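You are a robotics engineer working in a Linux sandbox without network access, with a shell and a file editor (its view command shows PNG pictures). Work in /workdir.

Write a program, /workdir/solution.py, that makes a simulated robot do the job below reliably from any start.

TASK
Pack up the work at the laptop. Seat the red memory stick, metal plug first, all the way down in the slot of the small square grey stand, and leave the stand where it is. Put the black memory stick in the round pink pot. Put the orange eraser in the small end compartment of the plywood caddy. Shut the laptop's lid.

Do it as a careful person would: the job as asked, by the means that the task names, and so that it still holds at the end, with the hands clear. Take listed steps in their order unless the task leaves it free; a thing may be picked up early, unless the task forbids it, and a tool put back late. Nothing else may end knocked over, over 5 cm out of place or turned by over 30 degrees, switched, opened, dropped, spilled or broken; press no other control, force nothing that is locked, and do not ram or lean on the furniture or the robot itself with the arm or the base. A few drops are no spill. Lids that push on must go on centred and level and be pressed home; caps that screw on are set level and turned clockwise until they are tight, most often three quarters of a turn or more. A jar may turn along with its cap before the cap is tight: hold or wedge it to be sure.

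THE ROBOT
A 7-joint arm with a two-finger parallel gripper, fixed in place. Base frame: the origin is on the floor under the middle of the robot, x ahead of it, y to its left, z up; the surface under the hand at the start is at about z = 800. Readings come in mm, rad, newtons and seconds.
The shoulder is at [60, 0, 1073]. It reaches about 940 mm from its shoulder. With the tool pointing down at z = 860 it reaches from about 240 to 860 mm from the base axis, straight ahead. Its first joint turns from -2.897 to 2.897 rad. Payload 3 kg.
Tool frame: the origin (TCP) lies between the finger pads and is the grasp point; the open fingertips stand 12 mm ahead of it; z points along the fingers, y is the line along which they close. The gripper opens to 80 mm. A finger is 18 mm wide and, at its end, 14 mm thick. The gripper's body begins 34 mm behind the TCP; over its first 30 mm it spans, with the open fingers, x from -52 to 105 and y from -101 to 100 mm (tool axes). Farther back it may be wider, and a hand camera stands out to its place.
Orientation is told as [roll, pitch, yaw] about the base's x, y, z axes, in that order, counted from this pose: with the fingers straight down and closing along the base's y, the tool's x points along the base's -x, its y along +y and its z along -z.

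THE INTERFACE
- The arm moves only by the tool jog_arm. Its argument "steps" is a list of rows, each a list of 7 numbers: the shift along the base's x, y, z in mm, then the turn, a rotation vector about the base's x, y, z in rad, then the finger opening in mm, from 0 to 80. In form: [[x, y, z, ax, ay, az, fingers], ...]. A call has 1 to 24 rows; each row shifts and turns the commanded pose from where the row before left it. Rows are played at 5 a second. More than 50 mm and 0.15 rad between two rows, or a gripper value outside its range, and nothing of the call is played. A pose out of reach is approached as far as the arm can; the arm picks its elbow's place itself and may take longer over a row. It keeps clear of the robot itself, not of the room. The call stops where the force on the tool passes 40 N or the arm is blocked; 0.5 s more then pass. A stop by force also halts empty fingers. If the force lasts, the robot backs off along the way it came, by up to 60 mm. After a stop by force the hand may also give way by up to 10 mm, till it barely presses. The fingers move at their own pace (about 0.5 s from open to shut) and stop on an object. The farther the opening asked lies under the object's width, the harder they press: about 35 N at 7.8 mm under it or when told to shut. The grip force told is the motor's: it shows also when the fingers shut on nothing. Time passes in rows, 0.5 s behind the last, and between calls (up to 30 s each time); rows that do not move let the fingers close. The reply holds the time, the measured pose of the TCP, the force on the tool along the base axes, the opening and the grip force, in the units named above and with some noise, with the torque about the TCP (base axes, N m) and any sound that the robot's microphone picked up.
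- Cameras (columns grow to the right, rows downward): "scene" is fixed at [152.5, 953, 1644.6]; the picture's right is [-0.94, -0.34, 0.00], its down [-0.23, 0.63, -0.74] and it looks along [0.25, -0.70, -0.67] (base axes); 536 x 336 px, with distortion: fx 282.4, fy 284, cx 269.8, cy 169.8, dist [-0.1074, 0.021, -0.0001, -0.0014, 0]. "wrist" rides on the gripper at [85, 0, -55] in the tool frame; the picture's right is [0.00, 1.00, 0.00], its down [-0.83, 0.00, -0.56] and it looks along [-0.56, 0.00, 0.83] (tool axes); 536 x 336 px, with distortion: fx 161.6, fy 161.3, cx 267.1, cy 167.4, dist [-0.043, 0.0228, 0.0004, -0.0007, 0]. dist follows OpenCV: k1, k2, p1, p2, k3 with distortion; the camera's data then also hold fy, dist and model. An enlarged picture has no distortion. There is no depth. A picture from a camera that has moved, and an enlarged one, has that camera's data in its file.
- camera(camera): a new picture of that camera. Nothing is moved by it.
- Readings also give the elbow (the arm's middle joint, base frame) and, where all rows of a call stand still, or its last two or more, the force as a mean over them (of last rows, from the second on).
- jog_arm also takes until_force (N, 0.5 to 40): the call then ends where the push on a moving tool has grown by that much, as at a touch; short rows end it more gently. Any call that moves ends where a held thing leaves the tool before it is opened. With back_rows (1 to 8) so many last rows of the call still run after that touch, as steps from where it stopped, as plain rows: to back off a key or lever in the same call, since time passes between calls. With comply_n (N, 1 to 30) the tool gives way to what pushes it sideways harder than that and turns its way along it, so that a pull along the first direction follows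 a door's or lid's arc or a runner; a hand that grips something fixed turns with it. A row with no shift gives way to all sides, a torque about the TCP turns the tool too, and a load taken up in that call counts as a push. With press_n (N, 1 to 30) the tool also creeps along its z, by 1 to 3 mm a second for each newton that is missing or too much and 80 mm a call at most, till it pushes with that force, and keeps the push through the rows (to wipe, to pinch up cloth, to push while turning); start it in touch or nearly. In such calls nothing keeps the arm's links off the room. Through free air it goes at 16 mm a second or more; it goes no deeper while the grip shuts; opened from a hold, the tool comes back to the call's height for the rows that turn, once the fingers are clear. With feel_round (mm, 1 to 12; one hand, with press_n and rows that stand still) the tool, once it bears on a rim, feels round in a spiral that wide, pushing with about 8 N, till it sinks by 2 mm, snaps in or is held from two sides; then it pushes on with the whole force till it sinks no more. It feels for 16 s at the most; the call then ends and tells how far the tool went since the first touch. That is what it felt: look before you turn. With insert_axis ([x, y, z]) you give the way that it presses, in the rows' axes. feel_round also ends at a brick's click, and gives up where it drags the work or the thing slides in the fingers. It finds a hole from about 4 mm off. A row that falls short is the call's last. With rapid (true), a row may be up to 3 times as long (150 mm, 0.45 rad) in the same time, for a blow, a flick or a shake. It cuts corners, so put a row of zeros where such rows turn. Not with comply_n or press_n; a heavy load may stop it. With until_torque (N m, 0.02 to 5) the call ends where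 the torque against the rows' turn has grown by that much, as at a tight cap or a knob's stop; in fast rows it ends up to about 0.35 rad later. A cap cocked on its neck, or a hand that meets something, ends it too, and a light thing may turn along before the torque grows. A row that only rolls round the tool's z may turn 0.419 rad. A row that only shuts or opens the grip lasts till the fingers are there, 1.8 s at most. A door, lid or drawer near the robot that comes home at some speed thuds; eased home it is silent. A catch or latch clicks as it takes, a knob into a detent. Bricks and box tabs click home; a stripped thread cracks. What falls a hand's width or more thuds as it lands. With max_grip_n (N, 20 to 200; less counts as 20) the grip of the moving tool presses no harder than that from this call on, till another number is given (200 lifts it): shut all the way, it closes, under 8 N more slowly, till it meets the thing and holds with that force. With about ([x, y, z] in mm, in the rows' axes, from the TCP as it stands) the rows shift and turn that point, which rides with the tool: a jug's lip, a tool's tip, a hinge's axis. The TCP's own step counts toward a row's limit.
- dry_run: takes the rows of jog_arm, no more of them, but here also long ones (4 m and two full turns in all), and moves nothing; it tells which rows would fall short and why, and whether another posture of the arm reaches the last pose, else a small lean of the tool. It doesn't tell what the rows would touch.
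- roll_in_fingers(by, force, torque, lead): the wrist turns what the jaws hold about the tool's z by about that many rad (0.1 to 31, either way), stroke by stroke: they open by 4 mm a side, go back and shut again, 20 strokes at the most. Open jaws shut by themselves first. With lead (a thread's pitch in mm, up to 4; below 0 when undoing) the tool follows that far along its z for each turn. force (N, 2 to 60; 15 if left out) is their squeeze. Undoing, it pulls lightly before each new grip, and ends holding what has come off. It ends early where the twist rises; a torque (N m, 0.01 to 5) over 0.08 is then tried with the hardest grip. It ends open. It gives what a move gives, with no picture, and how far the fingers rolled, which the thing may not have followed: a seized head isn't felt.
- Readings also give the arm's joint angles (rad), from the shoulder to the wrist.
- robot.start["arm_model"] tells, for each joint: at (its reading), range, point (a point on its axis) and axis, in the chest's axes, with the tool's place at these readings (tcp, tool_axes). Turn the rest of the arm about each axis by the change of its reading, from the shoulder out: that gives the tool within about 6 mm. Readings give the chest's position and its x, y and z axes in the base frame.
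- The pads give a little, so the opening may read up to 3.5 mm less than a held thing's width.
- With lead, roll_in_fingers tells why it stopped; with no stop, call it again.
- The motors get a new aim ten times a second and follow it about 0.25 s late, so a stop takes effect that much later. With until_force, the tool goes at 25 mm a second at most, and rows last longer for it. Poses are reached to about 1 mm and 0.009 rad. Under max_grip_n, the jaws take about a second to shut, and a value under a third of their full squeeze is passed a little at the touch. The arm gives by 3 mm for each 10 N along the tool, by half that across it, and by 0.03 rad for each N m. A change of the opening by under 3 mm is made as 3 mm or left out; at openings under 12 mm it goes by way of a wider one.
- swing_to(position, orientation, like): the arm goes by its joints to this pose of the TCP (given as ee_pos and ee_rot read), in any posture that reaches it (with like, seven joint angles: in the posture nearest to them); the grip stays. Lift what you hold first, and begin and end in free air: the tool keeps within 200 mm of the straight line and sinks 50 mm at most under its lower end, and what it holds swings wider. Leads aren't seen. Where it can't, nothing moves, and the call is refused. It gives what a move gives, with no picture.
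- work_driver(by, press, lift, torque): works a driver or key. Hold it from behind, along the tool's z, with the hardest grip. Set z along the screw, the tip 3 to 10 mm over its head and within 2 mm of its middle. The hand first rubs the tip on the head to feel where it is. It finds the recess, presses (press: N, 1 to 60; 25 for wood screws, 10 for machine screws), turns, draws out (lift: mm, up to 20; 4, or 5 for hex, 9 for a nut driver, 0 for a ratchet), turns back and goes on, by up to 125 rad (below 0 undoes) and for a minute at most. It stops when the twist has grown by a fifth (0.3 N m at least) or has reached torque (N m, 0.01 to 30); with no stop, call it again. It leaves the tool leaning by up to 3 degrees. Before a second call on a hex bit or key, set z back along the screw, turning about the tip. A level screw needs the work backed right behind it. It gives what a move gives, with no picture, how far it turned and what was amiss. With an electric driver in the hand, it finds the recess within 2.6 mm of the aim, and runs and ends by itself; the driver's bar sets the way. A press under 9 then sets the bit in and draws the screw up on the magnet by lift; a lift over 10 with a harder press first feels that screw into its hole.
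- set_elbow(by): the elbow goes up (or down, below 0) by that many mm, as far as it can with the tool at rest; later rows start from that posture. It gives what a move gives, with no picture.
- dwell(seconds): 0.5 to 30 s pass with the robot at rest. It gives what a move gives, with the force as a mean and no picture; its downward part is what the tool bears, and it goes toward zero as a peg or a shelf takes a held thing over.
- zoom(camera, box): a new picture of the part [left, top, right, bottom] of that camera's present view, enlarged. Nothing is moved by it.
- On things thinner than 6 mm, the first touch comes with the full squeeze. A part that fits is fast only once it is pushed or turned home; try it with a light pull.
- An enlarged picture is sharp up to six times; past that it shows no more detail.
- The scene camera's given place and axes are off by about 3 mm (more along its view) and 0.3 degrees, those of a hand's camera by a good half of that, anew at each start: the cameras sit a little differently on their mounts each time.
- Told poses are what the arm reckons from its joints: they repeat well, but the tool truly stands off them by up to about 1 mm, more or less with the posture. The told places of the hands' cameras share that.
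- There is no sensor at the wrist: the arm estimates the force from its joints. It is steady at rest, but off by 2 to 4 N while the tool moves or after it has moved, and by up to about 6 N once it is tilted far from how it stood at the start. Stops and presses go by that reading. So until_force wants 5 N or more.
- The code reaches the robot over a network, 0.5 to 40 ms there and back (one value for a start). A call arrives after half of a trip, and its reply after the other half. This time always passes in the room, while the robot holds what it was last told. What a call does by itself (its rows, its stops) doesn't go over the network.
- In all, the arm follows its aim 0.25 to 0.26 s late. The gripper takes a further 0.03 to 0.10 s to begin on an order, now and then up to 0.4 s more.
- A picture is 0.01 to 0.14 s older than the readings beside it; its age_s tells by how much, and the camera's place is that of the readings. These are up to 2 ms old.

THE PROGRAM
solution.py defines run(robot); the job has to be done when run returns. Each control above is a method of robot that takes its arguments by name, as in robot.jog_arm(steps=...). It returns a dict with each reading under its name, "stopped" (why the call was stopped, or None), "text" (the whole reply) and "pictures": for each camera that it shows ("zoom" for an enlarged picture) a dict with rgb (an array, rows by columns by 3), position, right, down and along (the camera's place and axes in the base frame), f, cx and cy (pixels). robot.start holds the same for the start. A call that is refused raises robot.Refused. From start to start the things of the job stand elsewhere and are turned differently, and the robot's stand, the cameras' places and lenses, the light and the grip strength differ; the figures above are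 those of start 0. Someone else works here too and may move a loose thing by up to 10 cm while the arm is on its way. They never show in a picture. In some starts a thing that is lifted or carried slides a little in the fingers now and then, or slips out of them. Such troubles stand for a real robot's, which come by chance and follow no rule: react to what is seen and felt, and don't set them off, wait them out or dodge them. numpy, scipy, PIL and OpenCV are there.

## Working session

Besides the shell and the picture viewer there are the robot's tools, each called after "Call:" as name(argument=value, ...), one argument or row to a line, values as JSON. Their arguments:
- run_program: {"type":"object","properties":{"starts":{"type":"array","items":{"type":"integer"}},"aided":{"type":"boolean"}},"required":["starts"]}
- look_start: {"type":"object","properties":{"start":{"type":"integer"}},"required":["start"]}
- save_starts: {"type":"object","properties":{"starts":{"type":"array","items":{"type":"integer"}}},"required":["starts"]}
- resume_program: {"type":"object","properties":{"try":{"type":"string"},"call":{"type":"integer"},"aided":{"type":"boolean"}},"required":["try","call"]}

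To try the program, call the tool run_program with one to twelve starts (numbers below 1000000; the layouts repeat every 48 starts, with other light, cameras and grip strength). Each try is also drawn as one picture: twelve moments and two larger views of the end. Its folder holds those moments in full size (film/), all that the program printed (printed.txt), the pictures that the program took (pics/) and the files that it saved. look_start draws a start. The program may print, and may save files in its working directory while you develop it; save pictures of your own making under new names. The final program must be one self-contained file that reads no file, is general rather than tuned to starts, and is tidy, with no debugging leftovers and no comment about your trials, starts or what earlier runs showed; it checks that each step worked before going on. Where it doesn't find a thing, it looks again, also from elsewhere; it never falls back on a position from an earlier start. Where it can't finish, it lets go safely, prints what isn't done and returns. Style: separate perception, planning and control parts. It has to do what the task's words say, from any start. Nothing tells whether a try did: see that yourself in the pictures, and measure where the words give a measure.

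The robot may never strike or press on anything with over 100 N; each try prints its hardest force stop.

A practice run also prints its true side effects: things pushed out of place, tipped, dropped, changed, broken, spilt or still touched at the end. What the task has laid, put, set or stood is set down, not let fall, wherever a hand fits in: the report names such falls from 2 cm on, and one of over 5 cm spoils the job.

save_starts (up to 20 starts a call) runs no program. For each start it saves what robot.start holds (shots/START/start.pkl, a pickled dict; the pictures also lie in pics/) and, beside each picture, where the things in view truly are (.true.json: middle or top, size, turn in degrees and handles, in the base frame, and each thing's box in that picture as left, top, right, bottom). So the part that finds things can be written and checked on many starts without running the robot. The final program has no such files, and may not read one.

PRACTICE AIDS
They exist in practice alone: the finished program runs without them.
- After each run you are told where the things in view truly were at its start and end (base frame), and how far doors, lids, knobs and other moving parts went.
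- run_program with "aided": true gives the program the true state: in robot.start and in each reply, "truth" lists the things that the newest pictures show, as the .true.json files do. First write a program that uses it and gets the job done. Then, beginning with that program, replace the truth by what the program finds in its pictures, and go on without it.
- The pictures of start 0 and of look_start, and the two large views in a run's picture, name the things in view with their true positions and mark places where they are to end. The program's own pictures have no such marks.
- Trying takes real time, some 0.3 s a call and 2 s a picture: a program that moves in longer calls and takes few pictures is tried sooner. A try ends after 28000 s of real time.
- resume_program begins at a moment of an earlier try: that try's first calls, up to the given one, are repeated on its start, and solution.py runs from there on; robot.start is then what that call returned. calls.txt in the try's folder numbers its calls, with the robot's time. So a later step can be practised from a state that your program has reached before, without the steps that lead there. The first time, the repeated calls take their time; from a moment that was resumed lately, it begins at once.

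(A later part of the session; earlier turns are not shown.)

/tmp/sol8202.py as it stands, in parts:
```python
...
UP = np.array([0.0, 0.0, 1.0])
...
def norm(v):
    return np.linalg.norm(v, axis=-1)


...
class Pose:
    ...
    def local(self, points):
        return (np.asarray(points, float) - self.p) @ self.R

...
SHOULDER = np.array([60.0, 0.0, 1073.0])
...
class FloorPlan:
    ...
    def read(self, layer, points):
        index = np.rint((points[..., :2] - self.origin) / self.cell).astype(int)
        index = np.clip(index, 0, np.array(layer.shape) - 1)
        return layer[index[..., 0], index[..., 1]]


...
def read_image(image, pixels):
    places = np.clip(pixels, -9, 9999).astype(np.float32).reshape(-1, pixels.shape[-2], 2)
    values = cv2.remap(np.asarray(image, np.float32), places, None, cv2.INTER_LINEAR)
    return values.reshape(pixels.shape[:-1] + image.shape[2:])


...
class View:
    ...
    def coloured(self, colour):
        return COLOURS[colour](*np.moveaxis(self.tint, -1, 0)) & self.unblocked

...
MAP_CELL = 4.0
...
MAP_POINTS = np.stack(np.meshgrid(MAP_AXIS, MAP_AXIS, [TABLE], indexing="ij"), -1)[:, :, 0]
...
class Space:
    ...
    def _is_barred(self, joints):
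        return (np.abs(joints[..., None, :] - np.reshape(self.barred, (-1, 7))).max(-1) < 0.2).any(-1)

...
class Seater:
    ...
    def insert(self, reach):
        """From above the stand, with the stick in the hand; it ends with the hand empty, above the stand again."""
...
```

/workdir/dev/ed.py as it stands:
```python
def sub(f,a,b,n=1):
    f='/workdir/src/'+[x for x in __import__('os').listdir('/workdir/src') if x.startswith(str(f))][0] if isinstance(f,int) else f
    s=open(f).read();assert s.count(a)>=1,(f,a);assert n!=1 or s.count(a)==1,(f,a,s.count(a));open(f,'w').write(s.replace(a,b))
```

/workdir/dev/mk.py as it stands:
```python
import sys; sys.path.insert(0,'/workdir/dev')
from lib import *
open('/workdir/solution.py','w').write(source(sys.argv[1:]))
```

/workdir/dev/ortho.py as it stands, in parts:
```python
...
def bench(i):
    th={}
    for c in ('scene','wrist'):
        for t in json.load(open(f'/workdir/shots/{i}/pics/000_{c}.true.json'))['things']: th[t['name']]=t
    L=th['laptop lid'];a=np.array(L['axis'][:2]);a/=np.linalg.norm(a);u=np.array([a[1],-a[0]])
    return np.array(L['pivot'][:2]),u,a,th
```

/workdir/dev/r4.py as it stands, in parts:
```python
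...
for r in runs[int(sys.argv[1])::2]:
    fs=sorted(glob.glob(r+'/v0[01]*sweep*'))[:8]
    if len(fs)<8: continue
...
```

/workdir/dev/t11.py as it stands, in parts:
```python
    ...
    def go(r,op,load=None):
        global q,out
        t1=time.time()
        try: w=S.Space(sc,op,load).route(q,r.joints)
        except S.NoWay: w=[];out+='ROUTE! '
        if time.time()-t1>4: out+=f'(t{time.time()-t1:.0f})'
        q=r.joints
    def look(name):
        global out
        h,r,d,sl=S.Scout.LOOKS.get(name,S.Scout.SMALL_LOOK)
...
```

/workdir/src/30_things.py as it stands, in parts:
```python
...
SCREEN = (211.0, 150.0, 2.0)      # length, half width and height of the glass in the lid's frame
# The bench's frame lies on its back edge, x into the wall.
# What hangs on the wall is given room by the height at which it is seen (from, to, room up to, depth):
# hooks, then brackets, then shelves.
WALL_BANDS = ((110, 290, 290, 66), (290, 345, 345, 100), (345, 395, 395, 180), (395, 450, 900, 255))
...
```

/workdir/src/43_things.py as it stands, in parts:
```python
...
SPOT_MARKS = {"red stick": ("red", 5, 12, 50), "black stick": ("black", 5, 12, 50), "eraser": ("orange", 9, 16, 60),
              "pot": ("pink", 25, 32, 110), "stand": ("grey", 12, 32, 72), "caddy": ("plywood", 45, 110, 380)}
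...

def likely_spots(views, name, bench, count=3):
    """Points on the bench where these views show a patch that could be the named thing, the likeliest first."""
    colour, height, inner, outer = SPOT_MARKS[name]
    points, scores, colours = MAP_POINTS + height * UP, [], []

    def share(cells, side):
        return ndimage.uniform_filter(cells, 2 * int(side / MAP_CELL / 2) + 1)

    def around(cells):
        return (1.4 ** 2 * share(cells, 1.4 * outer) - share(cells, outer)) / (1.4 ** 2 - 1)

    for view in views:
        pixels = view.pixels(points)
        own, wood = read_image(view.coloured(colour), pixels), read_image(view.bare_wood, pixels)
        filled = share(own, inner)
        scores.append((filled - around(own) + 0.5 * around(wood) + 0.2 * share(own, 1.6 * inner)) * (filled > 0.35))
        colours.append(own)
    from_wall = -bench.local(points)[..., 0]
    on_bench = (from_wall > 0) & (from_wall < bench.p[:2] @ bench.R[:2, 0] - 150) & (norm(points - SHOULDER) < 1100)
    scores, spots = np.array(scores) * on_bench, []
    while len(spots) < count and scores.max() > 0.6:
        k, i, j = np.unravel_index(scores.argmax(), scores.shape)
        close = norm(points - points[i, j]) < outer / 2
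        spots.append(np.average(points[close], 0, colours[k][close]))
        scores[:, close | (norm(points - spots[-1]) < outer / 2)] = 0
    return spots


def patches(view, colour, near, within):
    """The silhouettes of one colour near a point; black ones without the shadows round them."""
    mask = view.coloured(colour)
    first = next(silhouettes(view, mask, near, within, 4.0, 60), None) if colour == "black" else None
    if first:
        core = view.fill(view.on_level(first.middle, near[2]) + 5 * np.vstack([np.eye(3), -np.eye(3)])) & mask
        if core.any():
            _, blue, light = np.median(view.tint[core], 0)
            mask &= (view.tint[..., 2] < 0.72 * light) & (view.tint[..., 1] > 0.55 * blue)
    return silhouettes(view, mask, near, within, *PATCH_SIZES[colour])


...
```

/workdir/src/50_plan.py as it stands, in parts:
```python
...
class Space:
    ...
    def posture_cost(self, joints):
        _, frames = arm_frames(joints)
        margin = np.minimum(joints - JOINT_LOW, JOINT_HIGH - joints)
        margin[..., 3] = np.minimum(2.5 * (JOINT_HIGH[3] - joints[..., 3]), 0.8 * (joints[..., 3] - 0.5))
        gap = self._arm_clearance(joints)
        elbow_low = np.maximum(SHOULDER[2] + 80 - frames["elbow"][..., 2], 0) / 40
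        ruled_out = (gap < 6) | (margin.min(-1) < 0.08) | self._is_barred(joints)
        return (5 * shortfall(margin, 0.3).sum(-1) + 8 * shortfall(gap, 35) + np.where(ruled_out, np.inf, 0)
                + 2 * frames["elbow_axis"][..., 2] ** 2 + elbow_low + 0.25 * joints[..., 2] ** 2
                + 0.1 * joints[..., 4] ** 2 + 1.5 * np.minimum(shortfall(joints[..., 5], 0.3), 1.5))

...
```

```bash
cd /workdir && python3 - <<'EOF'
import sys;sys.path.insert(0,'dev')
from ed import sub
s=open('src/43_things.py').read()
a=s.index('def likely_spots');b=s.index('def patches')
s=s[:a]+'''def likely_spots(views, name, bench, count=3):
    """Points on the bench where these views show a patch that could be the named thing, the likeliest first.
    Of two like patches the one nearer to the robot is the likelier."""
    colour, height, inner, outer = SPOT_MARKS[name]
    points, scores, colours = MAP_POINTS + height * UP, [], []
    from_wall, distance = -bench.local(points)[..., 0], norm(points - SHOULDER)
    on_bench = ((from_wall > 0) & (from_wall < BENCH_DEPTH)).astype(np.float32)

    def share(cells, side):
        return ndimage.uniform_filter(cells, 2 * int(side / MAP_CELL / 2) + 1)

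    def ring(cells):
        return 1.4 ** 2 * share(cells, 1.4 * outer) - share(cells, outer)

    bench_around = np.maximum(ring(on_bench), 0.3)
    for view in views:
        pixels = view.pixels(points)
        own, wood = (read_image(mask, pixels) * on_bench for mask in (view.coloured(colour), view.bare_wood))
        filled, stands_alone = share(own, inner), ring(0.5 * wood - own) / bench_around
        scores.append((filled + stands_alone + 0.2 * share(own, 1.6 * inner)) * (filled > 0.35))
        colours.append(own)
    scores, spots = np.array(scores) * (distance < 1100) - 0.3 * (distance / 1000) ** 2, []
    while len(spots) < count and scores.max() > 0.5:
        k, i, j = np.unravel_index(scores.argmax(), scores.shape)
        close = norm(points - points[i, j]) < outer / 2
        spots.append(np.average(points[close], 0, colours[k][close]))
        scores[:, close | (norm(points - spots[-1]) < outer / 2)] = 0
    return spots


'''+s[b:]
open('src/43_things.py','w').write(s)
sub(30,'''# The bench's frame lies on its back edge, x into the wall.
''','''# The bench's frame lies on its back edge, x into the wall.
BENCH_DEPTH = 720.0
''')
sub('/workdir/dev/r4.py',"    fs=sorted(","    if not glob.glob(r+'/v*inspect_red*'): continue\n    fs=sorted(")
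EOF
export OMP_NUM_THREADS=1 OPENBLAS_NUM_THREADS=1; (python3 dev/r4.py 0 > /tmp/a.txt 2>&1 &); python3 dev/r4.py 1 > /tmp/b.txt 2>&1; sleep 12; sort /tmp/a.txt /tmp/b.txt | cut -c5-
```

```text
start16 red s 1.53 +0.93 e3 | black 1.49 +0.52 e1 | erase 1.47 +0.87 e2 | pot 1.52 +0.92 e3 | stand 1.48 +0.46 e2 | caddy 1.16 +0.56 e23 | 
start17 red s 1.54 +0.68 e3 | black 1.51 +0.52 e3 | erase 1.34 +0.74 e6 | pot 1.47 +0.87 e2 | stand 1.48 +0.37 e5 | caddy 1.21 +0.41 e33 | 
start18 red s 1.54 +0.65 e3 | black 1.53 +0.53 e4 | erase 1.54 +0.94 e3 | pot 1.60 +1.00 e1 | stand 1.45 +0.43 e1 | caddy 1.21 +0.41 e25 | 
start19 red s 1.56 +0.60 e2 | black 1.48 +0.39 e1 | erase 1.57 +0.97 e3 | pot 1.56 +0.96 e4 | stand 1.30 +0.19 e3 | caddy 1.15 +0.26 e31 | 
start20 red s 1.55 +0.71 e3 | black 1.46 +0.39 e3 | erase 1.58 +0.98 e4 | pot 1.55 +0.95 e1 | stand 1.48 +0.43 e1 | caddy 1.19 +0.37 e11 | 
start21 red s 1.57 +0.48 e1 | black 1.56 +0.57 e2 | erase 1.56 +0.96 e2 | pot 1.45 +0.85 e3 | stand 1.48 +0.36 e1 | caddy 1.18 +0.28 e29 | 
start22 red s 1.53 +0.63 e3 | black 1.35 +0.32 e4 | erase 1.09 +0.49 e3 | pot 1.56 +0.96 e4 | stand 1.50 +0.49 e4 | caddy 1.21 +0.41 e32 | 
start23 red s 1.56 +0.46 e2 | black 1.53 +0.43 e2 | erase 1.53 +0.93 e7 | pot 1.56 +0.96 e2 | stand 1.45 +0.44 e3 | caddy 1.19 +0.32 e22 | 
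start24 red s 1.56 +0.60 e2 | black 1.56 +0.44 e3 | erase 1.56 +0.96 e3 | pot 1.58 +0.98 e1 | stand 1.42 +0.36 e1 | caddy 1.14 +0.28 e22 | 
start6 red s 1.57 +0.44 e1 | black 1.54 +0.45 e2 | erase 1.45 +0.85 e3 | pot 1.44 +0.84 e3 | stand 1.44 +0.39 e4 | caddy 1.15 +0.23 e51 | 
start11 red s 1.57 +0.56 e1 | black 1.55 +0.42 e1 | erase 1.56 +0.96 e3 | pot 1.57 +0.97 e2 | stand 1.50 +0.43 e1 | caddy 1.12 +0.32 e9 | 
start12 red s 1.54 +0.60 e4 | black 1.49 +0.47 e4 | erase 1.51 +0.91 e4 | pot 1.44 +0.84 e4 | stand 1.46 +0.51 e4 | caddy 1.16 +0.39 e23 | 
start13 red s 1.54 +0.49 e2 | black 1.52 +0.50 e3 | erase 1.50 +0.90 e7 | pot 1.57 +0.97 e4 | stand 1.49 +0.44 e2 | caddy 1.20 +0.40 e38 | 
start15 red s 1.54 +0.49 e2 | black 1.53 +0.39 e1 | erase 1.55 +0.95 e7 | pot 1.42 +0.82 e1 | stand 1.40 +0.33 e3 | caddy 1.15 +0.31 e25 | 
start20 red s 1.55 +0.63 e2 | black 1.51 +0.46 e2 | erase 1.58 +0.98 e5 | pot 1.55 +0.95 e1 | stand 1.48 +0.43 e1 | caddy 1.19 +0.38 e8 | 
start22 red s 1.53 +0.57 e3 | black 1.45 +0.42 e5 | erase 1.24 +0.64 e4 | pot 1.55 +0.95 e5 | stand 1.51 +0.50 e1 | caddy 1.21 +0.41 e31 | 
start23 red s 1.57 +0.48 e3 | black 1.53 +0.42 e2 | erase 1.52 +0.92 e6 | pot 1.55 +0.95 e2 | stand 1.46 +0.45 e3 | caddy 1.20 +0.33 e21 | 
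start25 red s 1.55 +0.58 e2 | black 1.40 +0.28 e2 | erase 1.59 +0.99 e4 | pot 1.62 +1.02 e2 | stand 1.41 +0.36 e4 | caddy 1.13 +0.25 e17 | 
start26 red s 1.54 +0.94 e2 | black 1.43 +0.47 e4 | erase 1.51 +0.91 e1 | pot 1.53 +0.93 e2 | stand 1.50 +0.49 e2 | caddy 1.12 +0.52 e24 | 
start3 red s 1.57 +0.45 e1 | black 1.56 +0.40 e0 | erase 1.49 +0.89 e5 | pot 1.61 +1.01 e2 | stand 1.46 +0.34 e1 | caddy 1.20 +0.27 e32 | 
start7 red s 1.56 +0.60 e2 | black 1.54 +0.41 e3 | erase 1.50 +0.90 e5 | pot 1.53 +0.93 e1 | stand 1.49 +0.42 e1 | caddy 1.14 +0.24 e33 | 
start9 red s 1.56 +0.46 e0 | black 1.58 +0.57 e1 | erase 1.56 +0.96 e2 | pot 1.61 +1.01 e2 | stand 1.48 +0.30 e2 | caddy 1.18 +0.31 e57 | 
start27 red s 1.52 +0.87 e3 | black 1.41 +0.36 e2 | erase 1.44 +0.84 e5 | pot 1.53 +0.93 e4 | stand 1.47 +0.46 e2 | caddy 1.04 +0.44 e38 | 
start28 red s 1.57 +0.49 e3 | black 1.57 +0.49 e3 | erase 1.51 +0.91 e5 | pot 1.58 +0.98 e5 | stand 1.44 +0.27 e4 | caddy 1.21 +0.32 e51 | 
start29 red s 1.56 +0.58 e2 | black 1.53 +0.41 e3 | erase 1.50 +0.90 e5 | pot 1.61 +1.01 e3 | stand 1.44 +0.44 e5 | caddy 1.15 +0.27 e20 | 
start30 red s 1.56 +0.48 e3 | black 1.56 +0.39 e2 | erase 1.42 +0.82 e11 | pot 1.45 +0.85 e1 | stand 1.44 +0.35 e2 | caddy 1.18 +0.38 e41 | 
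start31 red s 1.54 +0.42 e1 | black 1.56 +0.40 e0 | erase 1.55 +0.95 e2 | pot 1.60 +1.00 e2 | stand 1.46 +0.31 e1 | caddy 1.10 +0.24 e23 | 
start32 red s 1.56 +0.49 e3 | black 1.55 +0.48 e1 | erase 1.53 +0.93 e2 | pot 1.48 +0.88 e1 | stand 1.47 +0.35 e2 | caddy 1.14 +0.23 e36 | 
start33 red s 1.56 +0.58 e2 | black 1.46 +0.29 e3 | erase 1.52 +0.92 e5 | pot 1.50 +0.90 e4 | stand 1.49 +0.39 e3 | caddy 1.11 +0.21 e21 | 
start34 red s 1.56 +0.44 e1 | black 1.57 +0.45 e1 | erase 1.56 +0.96 e1 | pot 1.59 +0.99 e2 | stand 1.42 +0.34 e4 | caddy 1.15 +0.28 e60 | 
start35 red s 1.56 +0.50 e1 | black 1.55 +0.58 e1 | erase 1.50 +0.90 e4 | pot 1.47 +0.87 e2 | stand 1.46 +0.38 e4 | caddy 1.17 +0.27 e46 | 
start36 red s 1.55 +0.45 e3 | black 1.51 +0.45 e3 | erase 1.58 +0.98 e4 | pot 1.56 +0.96 e3 | stand 1.49 +0.46 e2 | caddy 1.09 +0.18 e20 | 
start37 red s 1.56 +0.64 e2 | black 1.55 +0.42 e2 | erase 1.60 +1.00 e3 | pot 1.61 +1.01 e1 | stand 1.44 +0.35 e1 | caddy 1.14 +0.26 e21 | 
start38 red s 1.53 +0.93 e4 | black 1.46 +0.48 e4 | erase 1.41 +0.81 e4 | pot 1.63 +1.03 e1 | stand 1.46 +0.47 e2 | caddy 1.07 +0.47 e26 | 
start28 red s 1.57 +0.49 e3 | black 1.57 +0.43 e2 | erase 1.51 +0.91 e5 | pot 1.58 +0.98 e4 | stand 1.44 +0.33 e4 | caddy 1.21 +0.33 e48 | 
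start34 red s 1.55 +0.44 e2 | black 1.57 +0.43 e2 | erase 1.56 +0.96 e1 | pot 1.60 +1.00 e2 | stand 1.42 +0.31 e5 | caddy 1.15 +0.28 e61 | 
start39 red s 1.55 +0.42 e1 | black 1.57 +0.50 e2 | erase 1.53 +0.93 e1 | pot 1.62 +1.02 e3 | stand 1.45 +0.40 e2 | caddy 1.12 +0.29 e46 | 
start48 red s 1.54 +0.94 e1 | black 1.51 +0.43 e2 | erase 1.48 +0.88 e2 | pot 1.53 +0.93 e3 | stand 1.52 +0.52 e1 | caddy 1.13 +0.53 e21 | 
start49 red s 1.57 +0.52 e3 | black 1.56 +0.48 e3 | erase 1.51 +0.91 e4 | pot 1.50 +0.90 e3 | stand 1.44 +0.28 e0 | caddy 1.14 +0.28 e32 | 
start50 red s 1.56 +0.45 e0 | black 1.55 +0.58 e0 | erase 1.44 +0.84 e4 | pot 1.60 +1.00 e1 | stand 1.50 +0.44 e2 | caddy 1.21 +0.30 e41 | 
start52 red s 1.56 +0.43 e1 | black 1.57 +0.44 e1 | erase 1.41 +0.81 e6 | pot 1.59 +0.99 e1 | stand 1.50 +0.43 e2 | caddy 1.21 +0.31 e42 | 
start53 red s 1.56 +0.46 e1 | black 1.57 +0.43 e1 | erase 1.56 +0.96 e2 | pot 1.47 +0.87 e2 | stand 1.30 +0.32 e3 | caddy 1.19 +0.32 e44 | 
start54 red s 1.57 +0.47 e1 | black 1.57 +0.49 e0 | erase 1.45 +0.85 e1 | pot 1.45 +0.85 e2 | stand 1.42 +0.26 e3 | caddy 1.13 +0.22 e48 | 
start56 red s 1.56 +0.61 e2 | black 1.54 +0.44 e1 | erase 1.48 +0.88 e7 | pot 1.49 +0.89 e2 | stand 1.47 +0.45 e3 | caddy 1.15 +0.26 e39 | 
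start58 red s 1.55 +0.47 e0 | black 1.56 +0.55 e1 | erase 1.42 +0.82 e4 | pot 1.61 +1.01 e3 | stand 1.45 +0.39 e2 | caddy 1.19 +0.32 e54 | 
start59 red s 1.58 +0.53 e1 | black 1.57 +0.44 e0 | erase 1.57 +0.97 e3 | pot 1.58 +0.98 e2 | stand 1.50 +0.32 e2 | caddy 1.12 +0.32 e10 | 
```

```bash
cd /workdir && python3 - <<'EOF'
import sys;sys.path.insert(0,'dev')
from ed import sub
sub(50,'''        ruled_out = (gap < 6) | (margin.min(-1) < 0.08) | self._is_barred(joints)
''','''        wrist_wrung = (joints[..., 5] < 0.15) & (np.abs(joints[..., 4]) > 1.0)
        ruled_out = (gap < 6) | (margin.min(-1) < 0.08) | wrist_wrung | self._is_barred(joints)
''')
sub('/workdir/dev/t11.py',"        q=r.joints\n","        q=r.joints\n        if q[5]<0.2 or abs(q[4])>1.9: out+=f'<q5 {q[4]:.1f} q6 {q[5]:.2f}>'\n")
EOF
cd dev; export OMP_NUM_THREADS=1 OPENBLAS_NUM_THREADS=1; (python3 t11.py $(seq 0 2 39) > /tmp/a.txt 2>&1 &) ; python3 t11.py $(seq 1 2 39) > /tmp/b.txt 2>&1; sleep 20; sort -n /tmp/a.txt /tmp/b.txt | sed 's/ lid cos [0-9.]* c[0-9]*//g'
```

```text
 0 up 1/3 seat 0/0 | pot 0/5 g14 m31 | <q5 0.1 q6 -0.02>cad 5/8 g9 m24 <q5 0.5 q6 0.18> 9s
 1 rel 3/1 up 0/3 seat 1/1 | pot 2/5 g14 m31 | cad 2/9 g7 m24  14s
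 2 rel 2/1 up 0/3 seat 0/0 | <q5 -2.4 q6 0.15>pot 8/9 g55 m37 | rel 4/3 cad 0/16 g4 m33  17s
 3 rel 2/1 up 0/3 seat 1/1 | rel 2/1 pot 0/5 g14 m31 | rel 4/2 cad 0/10 g8 m27  18s
 4 rel 2/1 up 0/1 seat 0/0 | <q5 -2.4 q6 0.15>pot 8/9 g55 m37 | rel 5/3 cad 0/10 g8 m28  14s
 5 rel 2/1 up 0/1 seat 0/0 | <q5 -2.4 q6 0.15>pot 8/9 g55 m37 | cad 0/10 g9 m28  13s
 6 rel 2/1 up 0/3 seat 0/0 | <q5 -2.2 q6 0.15>pot 4/9 g55 m37 | <q5 2.6 q6 0.37>cad 2/10 g8 m27  17s
 7 <q5 -2.6 q6 0.51>up 2/3 seat 2/0 | pot 1/5 g14 m31 | rel 0/2 cad 0/11 g7 m28  12s
 8 <q5 -2.6 q6 0.51>up 2/3 seat 0/0 | pot 1/5 g14 m31 | cad 1/11 g7 m28  9s
 9 <q5 2.3 q6 0.16>up 2/2 seat 0/0 | rel 2/1 pot 0/5 g14 m31 | cad 2/11 g6 m27  16s
10 <q5 2.2 q6 0.20>up 2/2 seat 0/0 | <q5 -2.5 q6 0.15>pot 6/9 g55 m37 | <q5 -2.1 q6 0.20>cad 2/12 g7 m29  11s
11 rel 2/1 up 0/4 seat 1/1 | rel 2/1 pot 1/5 g14 m31 | [23]rel 0/1 cad 0/22 g4 m43  33s
12 <q5 -2.5 q6 0.50>up 1/3 seat 1/0 | pot 0/5 g14 m31 | cad 2/12 g6 m27  10s
13 rel 0/1 up 0/3 seat 0/0 | rel 2/1 pot 0/5 g14 m31 | cad 2/9 g6 m25  12s
14 rel 0/1 up 0/1 seat 0/0 | pot 0/5 g14 m31 | <q5 2.2 q6 0.19>cad 2/10 g8 m27  10s
15 <q5 -1.9 q6 0.17>up 3/4 seat 0/0 | <q5 -2.4 q6 0.15>pot 2/9 g55 m37 | cad 1/11 g6 m25  15s
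16 <q5 -2.0 q6 0.61>up 1/3 seat 0/0 | pot 0/5 g14 m31 | rel 3/2 cad 0/9 g8 m27  11s
17 rel 0/1 up 0/3 seat 0/0 | pot 0/5 g14 m31 | rel 5/3 cad 0/10 g9 m27  15s
18 rel 0/1 up 0/3 seat 1/0 | pot 0/5 g14 m31 | cad 6/9 g7 m24  11s
19 <q5 -2.6 q6 0.52>up 2/3 seat 2/3 | pot 1/5 g14 m31 | cad 0/10 g8 m27  12s
20 <q5 -2.3 q6 0.55>up 1/3 seat 0/0 | pot 0/5 g14 m31 | cad 1/9 g7 m24  10s
21 rel 2/1 up 0/3 seat 0/0 | <q5 -2.4 q6 0.15>pot 8/9 g55 m37 | cad 2/13 g6 m29  21s
22 rel 0/1 up 0/3 seat 0/0 | pot 0/5 g14 m31 | rel 4/3 cad 0/10 g8 m27  16s
23 rel 2/1 up 1/4 seat 1/1 | rel 4/1 pot 1/5 g14 m31 | (t14)cad 0/8 g6 m23  32s
24 <q5 -2.6 q6 0.51>up 2/3 seat 0/0 | pot 1/5 g14 m31 | [20]rel 0/1 cad 0/15 g6 m36  33s
25 <q5 -2.6 q6 0.51>up 2/3 seat 0/0 | rel 2/1 pot 0/5 g14 m31 | cad 0/13 g5 m30  16s
26 <q5 -2.0 q6 0.59>up 1/3 seat 0/0 | pot 0/5 g14 m31 | cad 4/8 g8 m23  10s
27 up 1/3 seat 1/1 | pot 0/5 g14 m31 | cad 3/8 g8 m23 <q5 -0.2 q6 0.13> 11s
28 rel 2/1 up 0/1 seat 0/0 | <q5 -2.4 q6 0.15>pot 8/9 g55 m37 | cad 0/10 g9 m28  13s
29 <q5 -2.6 q6 0.51>up 2/3 seat 0/0 | rel 2/1 pot 0/5 g14 m31 | rel 0/2 cad 0/11 g6 m26  16s
30 <q5 2.0 q6 0.23>up 2/4 seat 2/3 | (t8)pot 2/5 g14 m31 | rel 1/2 cad 0/12 g7 m29  22s
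31 rel 3/1 up 0/3 seat 0/0 | <q5 2.1 q6 0.18>pot 5/9 g55 m37 | <q5 2.6 q6 0.34>cad 2/10 g6 m25  17s
32 <q5 -2.4 q6 0.21>up 6/2 seat 0/0 | pot 0/5 g14 m31 | cad 0/13 g6 m28  11s
33 <q5 -2.6 q6 0.51>up 2/4 seat 1/1 | pot 1/5 g14 m31 | cad 0/9 g6 m23  11s
34 <q5 2.2 q6 0.20>up 2/2 seat 0/1 | <q5 -2.5 q6 0.15>pot 6/9 g55 m37 | <q5 2.2 q6 0.37>cad 1/9 g7 m24  12s
35 <q5 -2.4 q6 0.18>up 3/2 seat 0/0 | pot 1/5 g14 m31 | cad 2/9 g9 m26  12s
36 <q5 -2.4 q6 0.21>up 6/2 seat 0/1 | pot 0/5 g14 m31 | cad 0/9 g6 m24  13s
37 <q5 -2.6 q6 0.51>up 2/4 seat 0/0 | rel 2/1 pot 0/5 g14 m31 | cad 1/9 g8 m26  13s
38 rel 0/1 up 0/3 seat 1/2 | pot 2/5 g14 m31 | <q5 -0.2 q6 0.18>cad 6/10 g7 m27  15s
39 <q5 2.2 q6 0.20>up 2/2 seat 0/0 | rel 2/1 pot 0/5 g14 m31 | <q5 -2.6 q6 0.27>cad 2/11 g7 m29  13s
```

```bash
cd /workdir && ls src dev && wc -l src/*.py && python3 dev/mk.py truth.py dbg.py && wc -l solution.py
```

```text
dev:
a1
base.py
c1.py
dbg.py
ed.py
ex1.py
ex10.py
ex2.py
ex3.py
ex4.py
ex5.py
ex6.py
ex7.py
ex8.py
ex9.py
exh.py
grid.py
kin.py
lib.py
m.py
mk.py
mont.py
ortho.py
p1.py
p10.py
p11.py
p12.py
p13.py
p2.py
p3.py
p4.py
p5.py
p6.py
p7.py
p8.py
p9.py
pv.py
q1.py
q10.py
q11.py
q12.py
q13.py
q14.py
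q15.py
q2.py
q3.py
q4.py
q5.py
q6.py
q7.py
q8.py
q9.py
r1.py
r2.py
r3.py
r4.py
res.py
sum.py
t1.py
t10.py
t11.py
t11b.py
t12.py
t13.py
t14.py
t15.py
t2.py
t3.py
t4.py
t5.py
t6.py
t7.py
t8.py
t9.py
tab.py
tab2.py
truth.py
w1.py

src:
10_head.py
20_robot.py
30_things.py
40_view.py
41_fit.py
42_room.py
43_things.py
50_plan.py
60_arm.py
61_hand.py
62_scout.py
63_seat.py
70_job.py
   144 src/10_head.py
   129 src/20_robot.py
   153 src/30_things.py
   164 src/40_view.py
   144 src/41_fit.py
    99 src/42_room.py
   340 src/43_things.py
   666 src/50_plan.py
   103 src/60_arm.py
    93 src/61_hand.py
   144 src/62_scout.py
   105 src/63_seat.py
   147 src/70_job.py
  2431 total
2559 solution.py
```

```bash
cd /workdir && cat src/10_head.py src/20_robot.py src/30_things.py
```

```text
"""Pack up the work at the laptop.

The red memory stick is seated in its stand, the black one goes into the pot, the eraser
into the end compartment of the caddy, and the laptop's lid is shut.

Parts: geometry, the robot's model, perception, planning, control, and the job itself.
Lengths are in mm and angles in rad, in the robot's base frame unless a name says otherwise.
"""
from contextlib import suppress
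from dataclasses import dataclass, field, replace
from functools import cached_property

import cv2
import numpy as np
from scipy import ndimage
from scipy.optimize import least_squares
from scipy.sparse.csgraph import dijkstra
from scipy.spatial.transform import Rotation

# ======================================================================================
# Geometry
# ======================================================================================

TABLE = 800.0
UP = np.array([0.0, 0.0, 1.0])
TOOL_DOWN = np.diag([-1.0, 1.0, -1.0])
rad = np.radians


def dot(a, b):
    return (a * b).sum(-1)


def norm(v):
    return np.linalg.norm(v, axis=-1)


def unit(v):
    return v / norm(v)[..., None]


def wrap(angle, period=2 * np.pi):
    return (angle + period / 2) % period - period / 2


def turn(axis, angle):
    """Rotation matrix (or matrices) about an axis."""
    return Rotation.from_rotvec(np.asarray(angle, float)[..., None] * np.asarray(axis, float)).as_matrix()


def turn_x(angle):
    return turn([1, 0, 0], angle)


def turn_y(angle):
    return turn([0, 1, 0], angle)


def turn_z(angle):
    return turn([0, 0, 1], angle)


def rotvec(matrix):
    return Rotation.from_matrix(matrix).as_rotvec()


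def heading(v):
    return np.arctan2(v[..., 1], v[..., 0])


def level(angle):
    """The level unit vector with this heading."""
    return np.stack([np.cos(angle), np.sin(angle), np.zeros_like(angle)], -1)


def grid(*axes):
    """Every combination of the given values, one flat array for each axis."""
    return [g.ravel() for g in np.meshgrid(*axes, indexing="ij")]


@dataclass
class Pose:
    """A place and its axes (columns of R); both may carry leading batch dimensions."""
    p: np.ndarray
    R: np.ndarray

    @staticmethod
    def flat(x, y, z, yaw):
        return Pose(np.array([x, y, z], float), turn_z(yaw))

    @property
    def yaw(self):
        return heading(self.R[..., 0])

    def __matmul__(self, other):
        return Pose(self.p + (self.R @ other.p[..., None])[..., 0], self.R @ other.R)

    def __getitem__(self, index):
        return Pose(self.p[index], self.R[index])

    def inverse(self):
        back = np.swapaxes(self.R, -1, -2)
        return Pose(-(back @ self.p[..., None])[..., 0], back)

    def place(self, points):
        """Points of this frame in the parent frame."""
        points = np.asarray(points, float)
        if self.p.ndim == 1:
            return points @ self.R.T + self.p
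        return points @ np.swapaxes(self.R, -1, -2) + self.p[..., None, :]

    def local(self, points):
        return (np.asarray(points, float) - self.p) @ self.R

    def shifted(self, by):
        return Pose(self.p + by, self.R)

    def towards(self, other, shares):
        """Poses on the straight way to another."""
        shares = np.asarray(shares, float)
        turns = turn(rotvec(other.R @ self.R.T), shares)
        return Pose(self.p + shares[:, None] * (other.p - self.p), turns @ self.R)

    def gap(self, other):
        """Distance and angle to another pose."""
        return norm(other.p - self.p), norm(rotvec(other.R @ self.R.T))


@dataclass
class Box:
    pose: Pose
    half: np.ndarray

    @staticmethod
    def spanning(frame, low, high):
        low, high = np.array(low, float), np.array(high, float)
        return Box(Pose(frame.place((low + high) / 2), frame.R), (high - low) / 2)

    def distance(self, points):
        excess = np.abs(self.pose.local(points)) - self.half
        return norm(np.maximum(excess, 0)) + np.minimum(excess.max(-1), 0)

    def corners(self):
        return self.pose.place(np.stack(grid(*[[-1, 1]] * 3), -1) * self.half)


# ======================================================================================
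# Models: the robot's kinematics and outline
# ======================================================================================

SHOULDER = np.array([60.0, 0.0, 1073.0])
UPPER_ARM, FOREARM, ELBOW_KINK, WRIST_OFFSET, TOOL_LENGTH = 316.0, 384.0, 82.5, 88.0, 207.0
JOINT_LOW = np.array([-2.862, -1.728, -2.862, 0.105, -2.862, -0.576, -3.648])
JOINT_HIGH = np.array([2.862, 1.728, 2.862, 3.037, 2.862, 3.124, 2.077])
FINGER_TIP, FINGER_HALF_WIDTH, WIDE_OPEN = 12.0, 9.0, 80.0
ARM_GIVE = 0.33      # mm by which the tool stays behind its aim for each newton
PAD_CORNER = (9.3, 10.0)      # y, from the pad's face, and z of the pad's outer corner at the fingertip
CAMERA_IN_TOOL = Pose(np.array([85.0, 0.0, -55.0]),
                      np.array([[0.0, -0.827, -0.562], [1.0, 0.0, 0.0], [0.0, -0.562, 0.827]]))


def arm_frames(joints):
    """The tool's pose and the arm's axes and joint centres, for joint angles (..., 7)."""
    joints = np.moveaxis(np.asarray(joints, float), -1, 0)[..., None]
    c, s = np.cos(joints), np.sin(joints)
    shoulder_axis = np.concatenate([-s[0], c[0], 0 * s[0]], -1)
    upper = np.concatenate([c[0] * s[1], s[0] * s[1], c[1]], -1)
    elbow_axis = c[2] * shoulder_axis + s[2] * np.cross(upper, shoulder_axis)
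    kink = np.cross(elbow_axis, upper)
    fore = c[3] * upper + s[3] * kink
    elbow = SHOULDER + UPPER_ARM * upper + ELBOW_KINK * kink
    wrist = elbow + FOREARM * fore - ELBOW_KINK * np.cross(elbow_axis, fore)
    wrist_axis = c[4] * elbow_axis + s[4] * np.cross(fore, elbow_axis)
    z = c[5] * fore + s[5] * np.cross(wrist_axis, fore)
    offset = np.cross(z, wrist_axis)
    x = -c[6] * offset - s[6] * np.cross(z, offset)
    tool = Pose(wrist + WRIST_OFFSET * offset + TOOL_LENGTH * z, np.stack([x, np.cross(z, x), z], -1))
    return tool, dict(elbow=elbow, elbow_axis=elbow_axis, fore=fore, wrist=wrist,
                      wrist_axis=wrist_axis, offset=offset, z=z)


def postures(tool, last_joint):
    """Joint angles (N, M, 7) for N tool poses, four for each value of the last joint; NaN if none."""
    def angle_about(axis, start, end):
        return np.arctan2(dot(np.cross(start, end), axis), dot(start, end))

    x, y, z = (tool.R[:, None, :, k] for k in range(3))
    q7 = np.broadcast_to(last_joint, (len(tool.p), np.shape(last_joint)[-1]))
    offset = -np.cos(q7)[..., None] * x + np.sin(q7)[..., None] * y
    span = tool.p[:, None] - TOOL_LENGTH * z - WRIST_OFFSET * offset - SHOULDER
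    a = 2 * (UPPER_ARM * FOREARM - ELBOW_KINK ** 2)
    b = 2 * ELBOW_KINK * (UPPER_ARM + FOREARM)
    rest = dot(span, span) - UPPER_ARM ** 2 - FOREARM ** 2 - 2 * ELBOW_KINK ** 2
    found = []
    with np.errstate(invalid="ignore", divide="ignore"):
        q4 = np.arctan2(b, a) + np.arccos(rest / np.hypot(a, b))
        c4, s4 = np.cos(q4)[..., None], np.sin(q4)[..., None]
        along = UPPER_ARM * c4 + ELBOW_KINK * s4 + FOREARM
        across = -UPPER_ARM * s4 + ELBOW_KINK * (c4 - 1)
        spread = np.arccos(along[..., 0] / np.hypot(dot(offset, span), dot(z, span)))
        for side in (1, -1):
            q6 = wrap(np.arctan2(dot(offset, span), dot(z, span)) + side * spread - 1.3) + 1.3
            fore = np.cos(q6)[..., None] * z + np.sin(q6)[..., None] * offset
            normal = (span - along * fore) / across
            elbow_axis = np.cross(fore, normal)
            upper = c4 * fore - s4 * normal
            q5 = angle_about(fore, elbow_axis, np.cross(offset, z))
            for lean in (1, -1):
                q1 = heading(lean * upper)
                q2 = lean * np.arccos(np.clip(upper[..., 2], -1, 1))
                q3 = angle_about(upper, level(q1 + np.pi / 2), elbow_axis)
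                found.append(np.stack([q1, q2, q3, q4, q5, q6, q7], -1))
    found = np.concatenate(found, 1)
    found[~((found > JOINT_LOW) & (found < JOINT_HIGH)).all(-1)] = np.nan
    return found


# Upright capsules (place, bottom, top, radius): the column, the shoulder, the mast and its head.
OWN_POSTS = (((60, 0), 740, 1073, 75), ((60, 0), 1073, 1073, 105), ((-165, 158), 740, 1500, 66),
             ((-135, 155), 1500, 1600, 125))


def _row(start, end, count, radius):
    return np.c_[np.linspace(start, end, count), np.full(count, radius)]


PALM_EDGE = (9.0, -32.5)      # x and z of the point beyond which the gripper's body blocks the camera's view
HAND_SPHERES = np.vstack([
    _row((0, -82, -53), (0, 82, -53), 11, 20), _row((0, -75, -80), (0, 75, -80), 7, 27),
    _row((14, -94, -39), (14, 94, -39), 24, 5.5), _row((-14, -94, -39), (-14, 94, -39), 24, 5.5),
    _row((0, 50, -112), (0, 92, -104), 3, 13),                                    # cable
    _row((0, 0, -122), (0, 0, -250), 5, 46), _row((-14, -66, -128), (14, -66, -128), 2, 25),
    _row((32, 0, -94), (78, 0, -76), 6, 7),                                       # camera's stalk
    _row((91, -5, -65), (91, 5, -65), 2, 17),                                     # camera
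    _row((-46, -11, -51), (-46, 11, -51), 4, 8), _row((-41, -6, -66), (-41, 6, -66), 2, 16)])


def finger_spheres(opening):
    """Spheres (x, y, z, radius) along both fingers, in the tool's frame."""
    one = np.array([(x, opening / 2 + y, z, r) for x in (-4, 4) for y, z, r in
                    ((5, 7, 5), (9, 7, 5), (7, -2, 7), (14, -12, 6), (18, -25, 8))])
    return np.vstack([one, one * [1, -1, 1, 1]])


def arm_spheres(joints):
    """Centres (..., K, 3) and radii (K) that cover the arm from its elbow to its wrist."""
    _, f = arm_frames(joints)
    wrist, fore, side = f["wrist"], f["fore"], f["wrist_axis"]
    cap, across = wrist + 94 * side, np.cross(fore, side)
    parts = [(wrist - 11 * side, 54), (wrist + 44 * f["offset"], 50), (wrist + 48 * side, 52),
             (cap + 20 * fore, 37), (cap + 20 * across, 37), (cap - 20 * across, 37),
             (wrist + 88 * f["offset"] - 38 * f["z"], 48),
             (wrist - 55 * fore + 90 * side, 42), (wrist - 105 * fore + 92 * side, 42),
             (wrist - 155 * fore + 76 * side, 48), (wrist - 205 * fore + 24 * side, 60),
             (wrist - 260 * fore, 58), (wrist - 320 * fore, 60),
             (f["elbow"] + 50 * f["elbow_axis"], 62), (f["elbow"] - 50 * f["elbow_axis"], 62)]
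    return np.stack([c for c, _ in parts], -2), np.array([r for _, r in parts], float)


def self_clearance(centres, radii):
    """Least distance of spheres from the robot's own column, shoulder and mast."""
    least = np.inf
    for (x, y), low, high, radius in OWN_POSTS:
        along = centres[..., 2] - np.clip(centres[..., 2], low, high)
        least = np.minimum(least, np.sqrt((centres[..., 0] - x) ** 2 + (centres[..., 1] - y) ** 2 + along ** 2) - radius)
    return (least - radii).min(-1)


def shoulder_clearance(joints, centres, radii):
    """Least distance of spheres from the shoulder's housing, which turns with the first joint."""
    axis, offset = level(joints[..., :1] + np.pi / 2), centres - SHOULDER
    along = np.clip(dot(offset, axis), -90, 90)
    return (norm(offset - along[..., None] * axis) - 64 - radii).min(-1)


# ======================================================================================
# Models: the things
# ======================================================================================

@dataclass(frozen=True)
class Shape:
    """A small thing to be carried. Its frame lies in the middle of its coloured part, x lengthwise."""
    name: str
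    colour: str
    half: tuple          # half sizes of the coloured part
    rounding: float      # radius of that part's edges
    tip: tuple           # half width and half height of the end that sticks out of it
    ends: tuple          # x of the two ends of the whole thing
    holdable: tuple      # range of x over which the jaws may take it

    @property
    def middle(self):
        return np.array([sum(self.ends) / 2, 0.0, 0.0])

    def outline(self):
        """Points along the long edges, as spheres."""
        x, y, z = grid(np.linspace(*self.ends, 7), [-1, 1], [-1, 1])
        half = np.where((np.abs(x) > self.half[0] + 1)[:, None], self.tip, self.half[1:])
        return np.c_[x, y * half[:, 0], z * half[:, 1], np.zeros_like(x)]

    def box(self, pose):
        _, y, z = self.half
        return Box.spanning(pose, (self.ends[0], -y, -z), (self.ends[1], y, z))


# A stick's x points to its plug, the eraser's to its bare end.
RED_STICK = Shape("red stick", "red", (15.5, 8.0, 4.0), 1.8, (6.0, 2.25), (-22.5, 27.5), (-15.5, 15.5))
BLACK_STICK = replace(RED_STICK, name="black stick", colour="black")
ERASER = Shape("eraser", "orange", (19.0, 11.0, 6.0), 0.5, (10.7, 5.7), (-20.5, 41.5), (-20.5, 41.5))
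SHAPES = {shape.name: shape for shape in (RED_STICK, BLACK_STICK, ERASER)}
PLUG_LENGTH, HOLE_FROM_TIP, HOLE_APART = 12.0, 4.8, 6.0
FLAT, ON_EDGE, PLUG_DOWN = np.eye(3), turn_x(np.pi / 2), turn_y(np.pi / 2)

# The stand's frame lies in the mouth of its slot, x along the slot.
STAND_HALF, STAND_HEIGHT, SLOT_HALF = (25.0, 20.0), 16.0, (6.35, 2.55)
# The pot's and the caddy's frames lie on the table; the caddy's x points to its small end compartment.
POT_HEIGHT, POT_RADIUS, POT_MOUTH, POT_FLOOR = 45.0, 27.0, 20.0, 3.0
POT_PROFILE = ((20.0, 0.0), (26.0, 22.0), (23.0, 45.0))      # radius and height
CADDY_HALF, CADDY_HEIGHT, CADDY_WALL, CADDY_FLOOR = (150.0, 68.5), 66.0, 3.0, 4.0
COMPARTMENT = ((82.5, -65.5), (147.0, 65.5))
# The laptop's frame lies in the middle of its hinge, x towards its back.
LAPTOP_HALF_WIDTH, LAPTOP_DEPTH, HINGE_HEIGHT, LID_BACK = 155.0, 218.0, 12.0, 4.0
LAPTOP_SIDES = (-LAPTOP_HALF_WIDTH, LAPTOP_HALF_WIDTH)
SCREEN = (211.0, 150.0, 2.0)      # length, half width and height of the glass in the lid's frame
# The bench's frame lies on its back edge, x into the wall.
BENCH_DEPTH = 720.0
# What hangs on the wall is given room by the height at which it is seen (from, to, room up to, depth):
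# hooks, then brackets, then shelves.
WALL_BANDS = ((110, 290, 290, 66), (290, 345, 345, 100), (345, 395, 395, 180), (395, 450, 900, 255))


def is_upright(pose):
    return abs(pose.R[2, 0]) > 0.9


def lid_frame(laptop, angle):
    """x runs from the hinge to the lid's free edge, z out of the screen."""
    return laptop @ Pose(np.zeros(np.shape(angle) + (3,)), turn_y(np.pi + angle))


def seated_stick(stand, turned=0.0):
    turned = np.asarray(turned, float)
    place = np.broadcast_to([0, 0, RED_STICK.ends[1] - PLUG_LENGTH], turned.shape + (3,))
    return stand @ Pose(place, turn_z(turned + np.pi / 2) @ PLUG_DOWN)


def stand_box(stand):
    return Box.spanning(stand, (-STAND_HALF[0], -STAND_HALF[1], -STAND_HEIGHT), (*STAND_HALF, 0))


def laptop_base_box(laptop):
    return Box.spanning(laptop, (-LAPTOP_DEPTH, -LAPTOP_HALF_WIDTH, -HINGE_HEIGHT), (4, LAPTOP_HALF_WIDTH, -2))


def caddy_boxes(caddy):
    """The walls of the end compartment, the rest as a block, and the pliers and the coil that stand in it."""
    (x0, _), (x1, y1) = COMPARTMENT
    length, width = CADDY_HALF
    spans = [((-length, -width, 0), (x0, width, CADDY_HEIGHT)),
             ((x1, -width, 0), (length, width, CADDY_HEIGHT)),
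             ((x0, y1, 0), (x1, width, CADDY_HEIGHT)), ((x0, -width, 0), (x1, -y1, CADDY_HEIGHT)),
             ((7, -width, 0), (61, -47, 120))]
    spans += [((60, -half, 0), (79, half, top)) for half, top in ((20, 128), (35, 124), (48, 116), (62, 104))]
    return [Box.spanning(caddy, *span) for span in spans]


def pot_boxes(pot):
    """The pot's wall as eight staves."""
    return [Box.spanning(pot @ Pose.flat(0, 0, 0, a), (POT_MOUTH, -11, 0), (POT_RADIUS, 11, POT_HEIGHT))
            for a in np.arange(8) * np.pi / 4]


@dataclass
class FloorPlan:
    """Maps of the bench top that tell for each cell how far it lies from something."""
    origin: np.ndarray
    cell: float
    to_covered: np.ndarray      # from anything but bare wood
    layers: list                # (from clutter of a kind, the height of that kind's top), the lowest kind first

    def read(self, layer, points):
        index = np.rint((points[..., :2] - self.origin) / self.cell).astype(int)
        index = np.clip(index, 0, np.array(layer.shape) - 1)
        return layer[index[..., 0], index[..., 1]]


@dataclass
class Scene:
    """Where things are thought to be, by name; a thing in the hand or not yet found has no entry."""
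    poses: dict = field(default_factory=dict)
    leads: dict = field(default_factory=dict)      # for each loose thing the points at which to look for it first
    lid_angle: float = rad(100)
    plan: FloorPlan = None
    wall_fittings: list = field(default_factory=list)
    barred: list = field(default_factory=list)      # postures to which the arm would not or could not swing

    def put(self, name, pose):
        self.poses[name], self.leads[name] = pose, [pose.p]

    def obstacles(self, without=()):
        known = {name: pose for name, pose in self.poses.items() if name not in without}
        boxes = [shape.box(known[name]) for name, shape in SHAPES.items() if name in known]
        if "stand" in known:
            boxes.append(stand_box(known["stand"]))
        if "pot" in known:
            boxes += pot_boxes(known["pot"])
        if "caddy" in known:
            boxes += caddy_boxes(known["caddy"])
        if "laptop" in known:
            boxes.append(laptop_base_box(known["laptop"]))
            if "lid" not in without:
                boxes.append(Box.spanning(lid_frame(known["laptop"], self.lid_angle),
                                          (0, -LAPTOP_HALF_WIDTH, -LID_BACK), (LAPTOP_DEPTH, LAPTOP_HALF_WIDTH, 3)))
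        if "bench" in known:
            boxes.append(Box.spanning(known["bench"], (0, -3000, -500), (500, 3000, 1500)))
        return boxes + self.wall_fittings

    def support_heights(self, point):
        """Heights of the surfaces on which a thing near this point may rest."""
        tops = [TABLE]
        for name, outline in (("stand", stand_box), ("laptop", laptop_base_box)):
            if name in self.poses:
                box = outline(self.poses[name])
                if box.distance(np.r_[point[:2], box.pose.p[2]]) < 8:
                    tops.append(box.pose.p[2] + box.half[2])
        return tops
```

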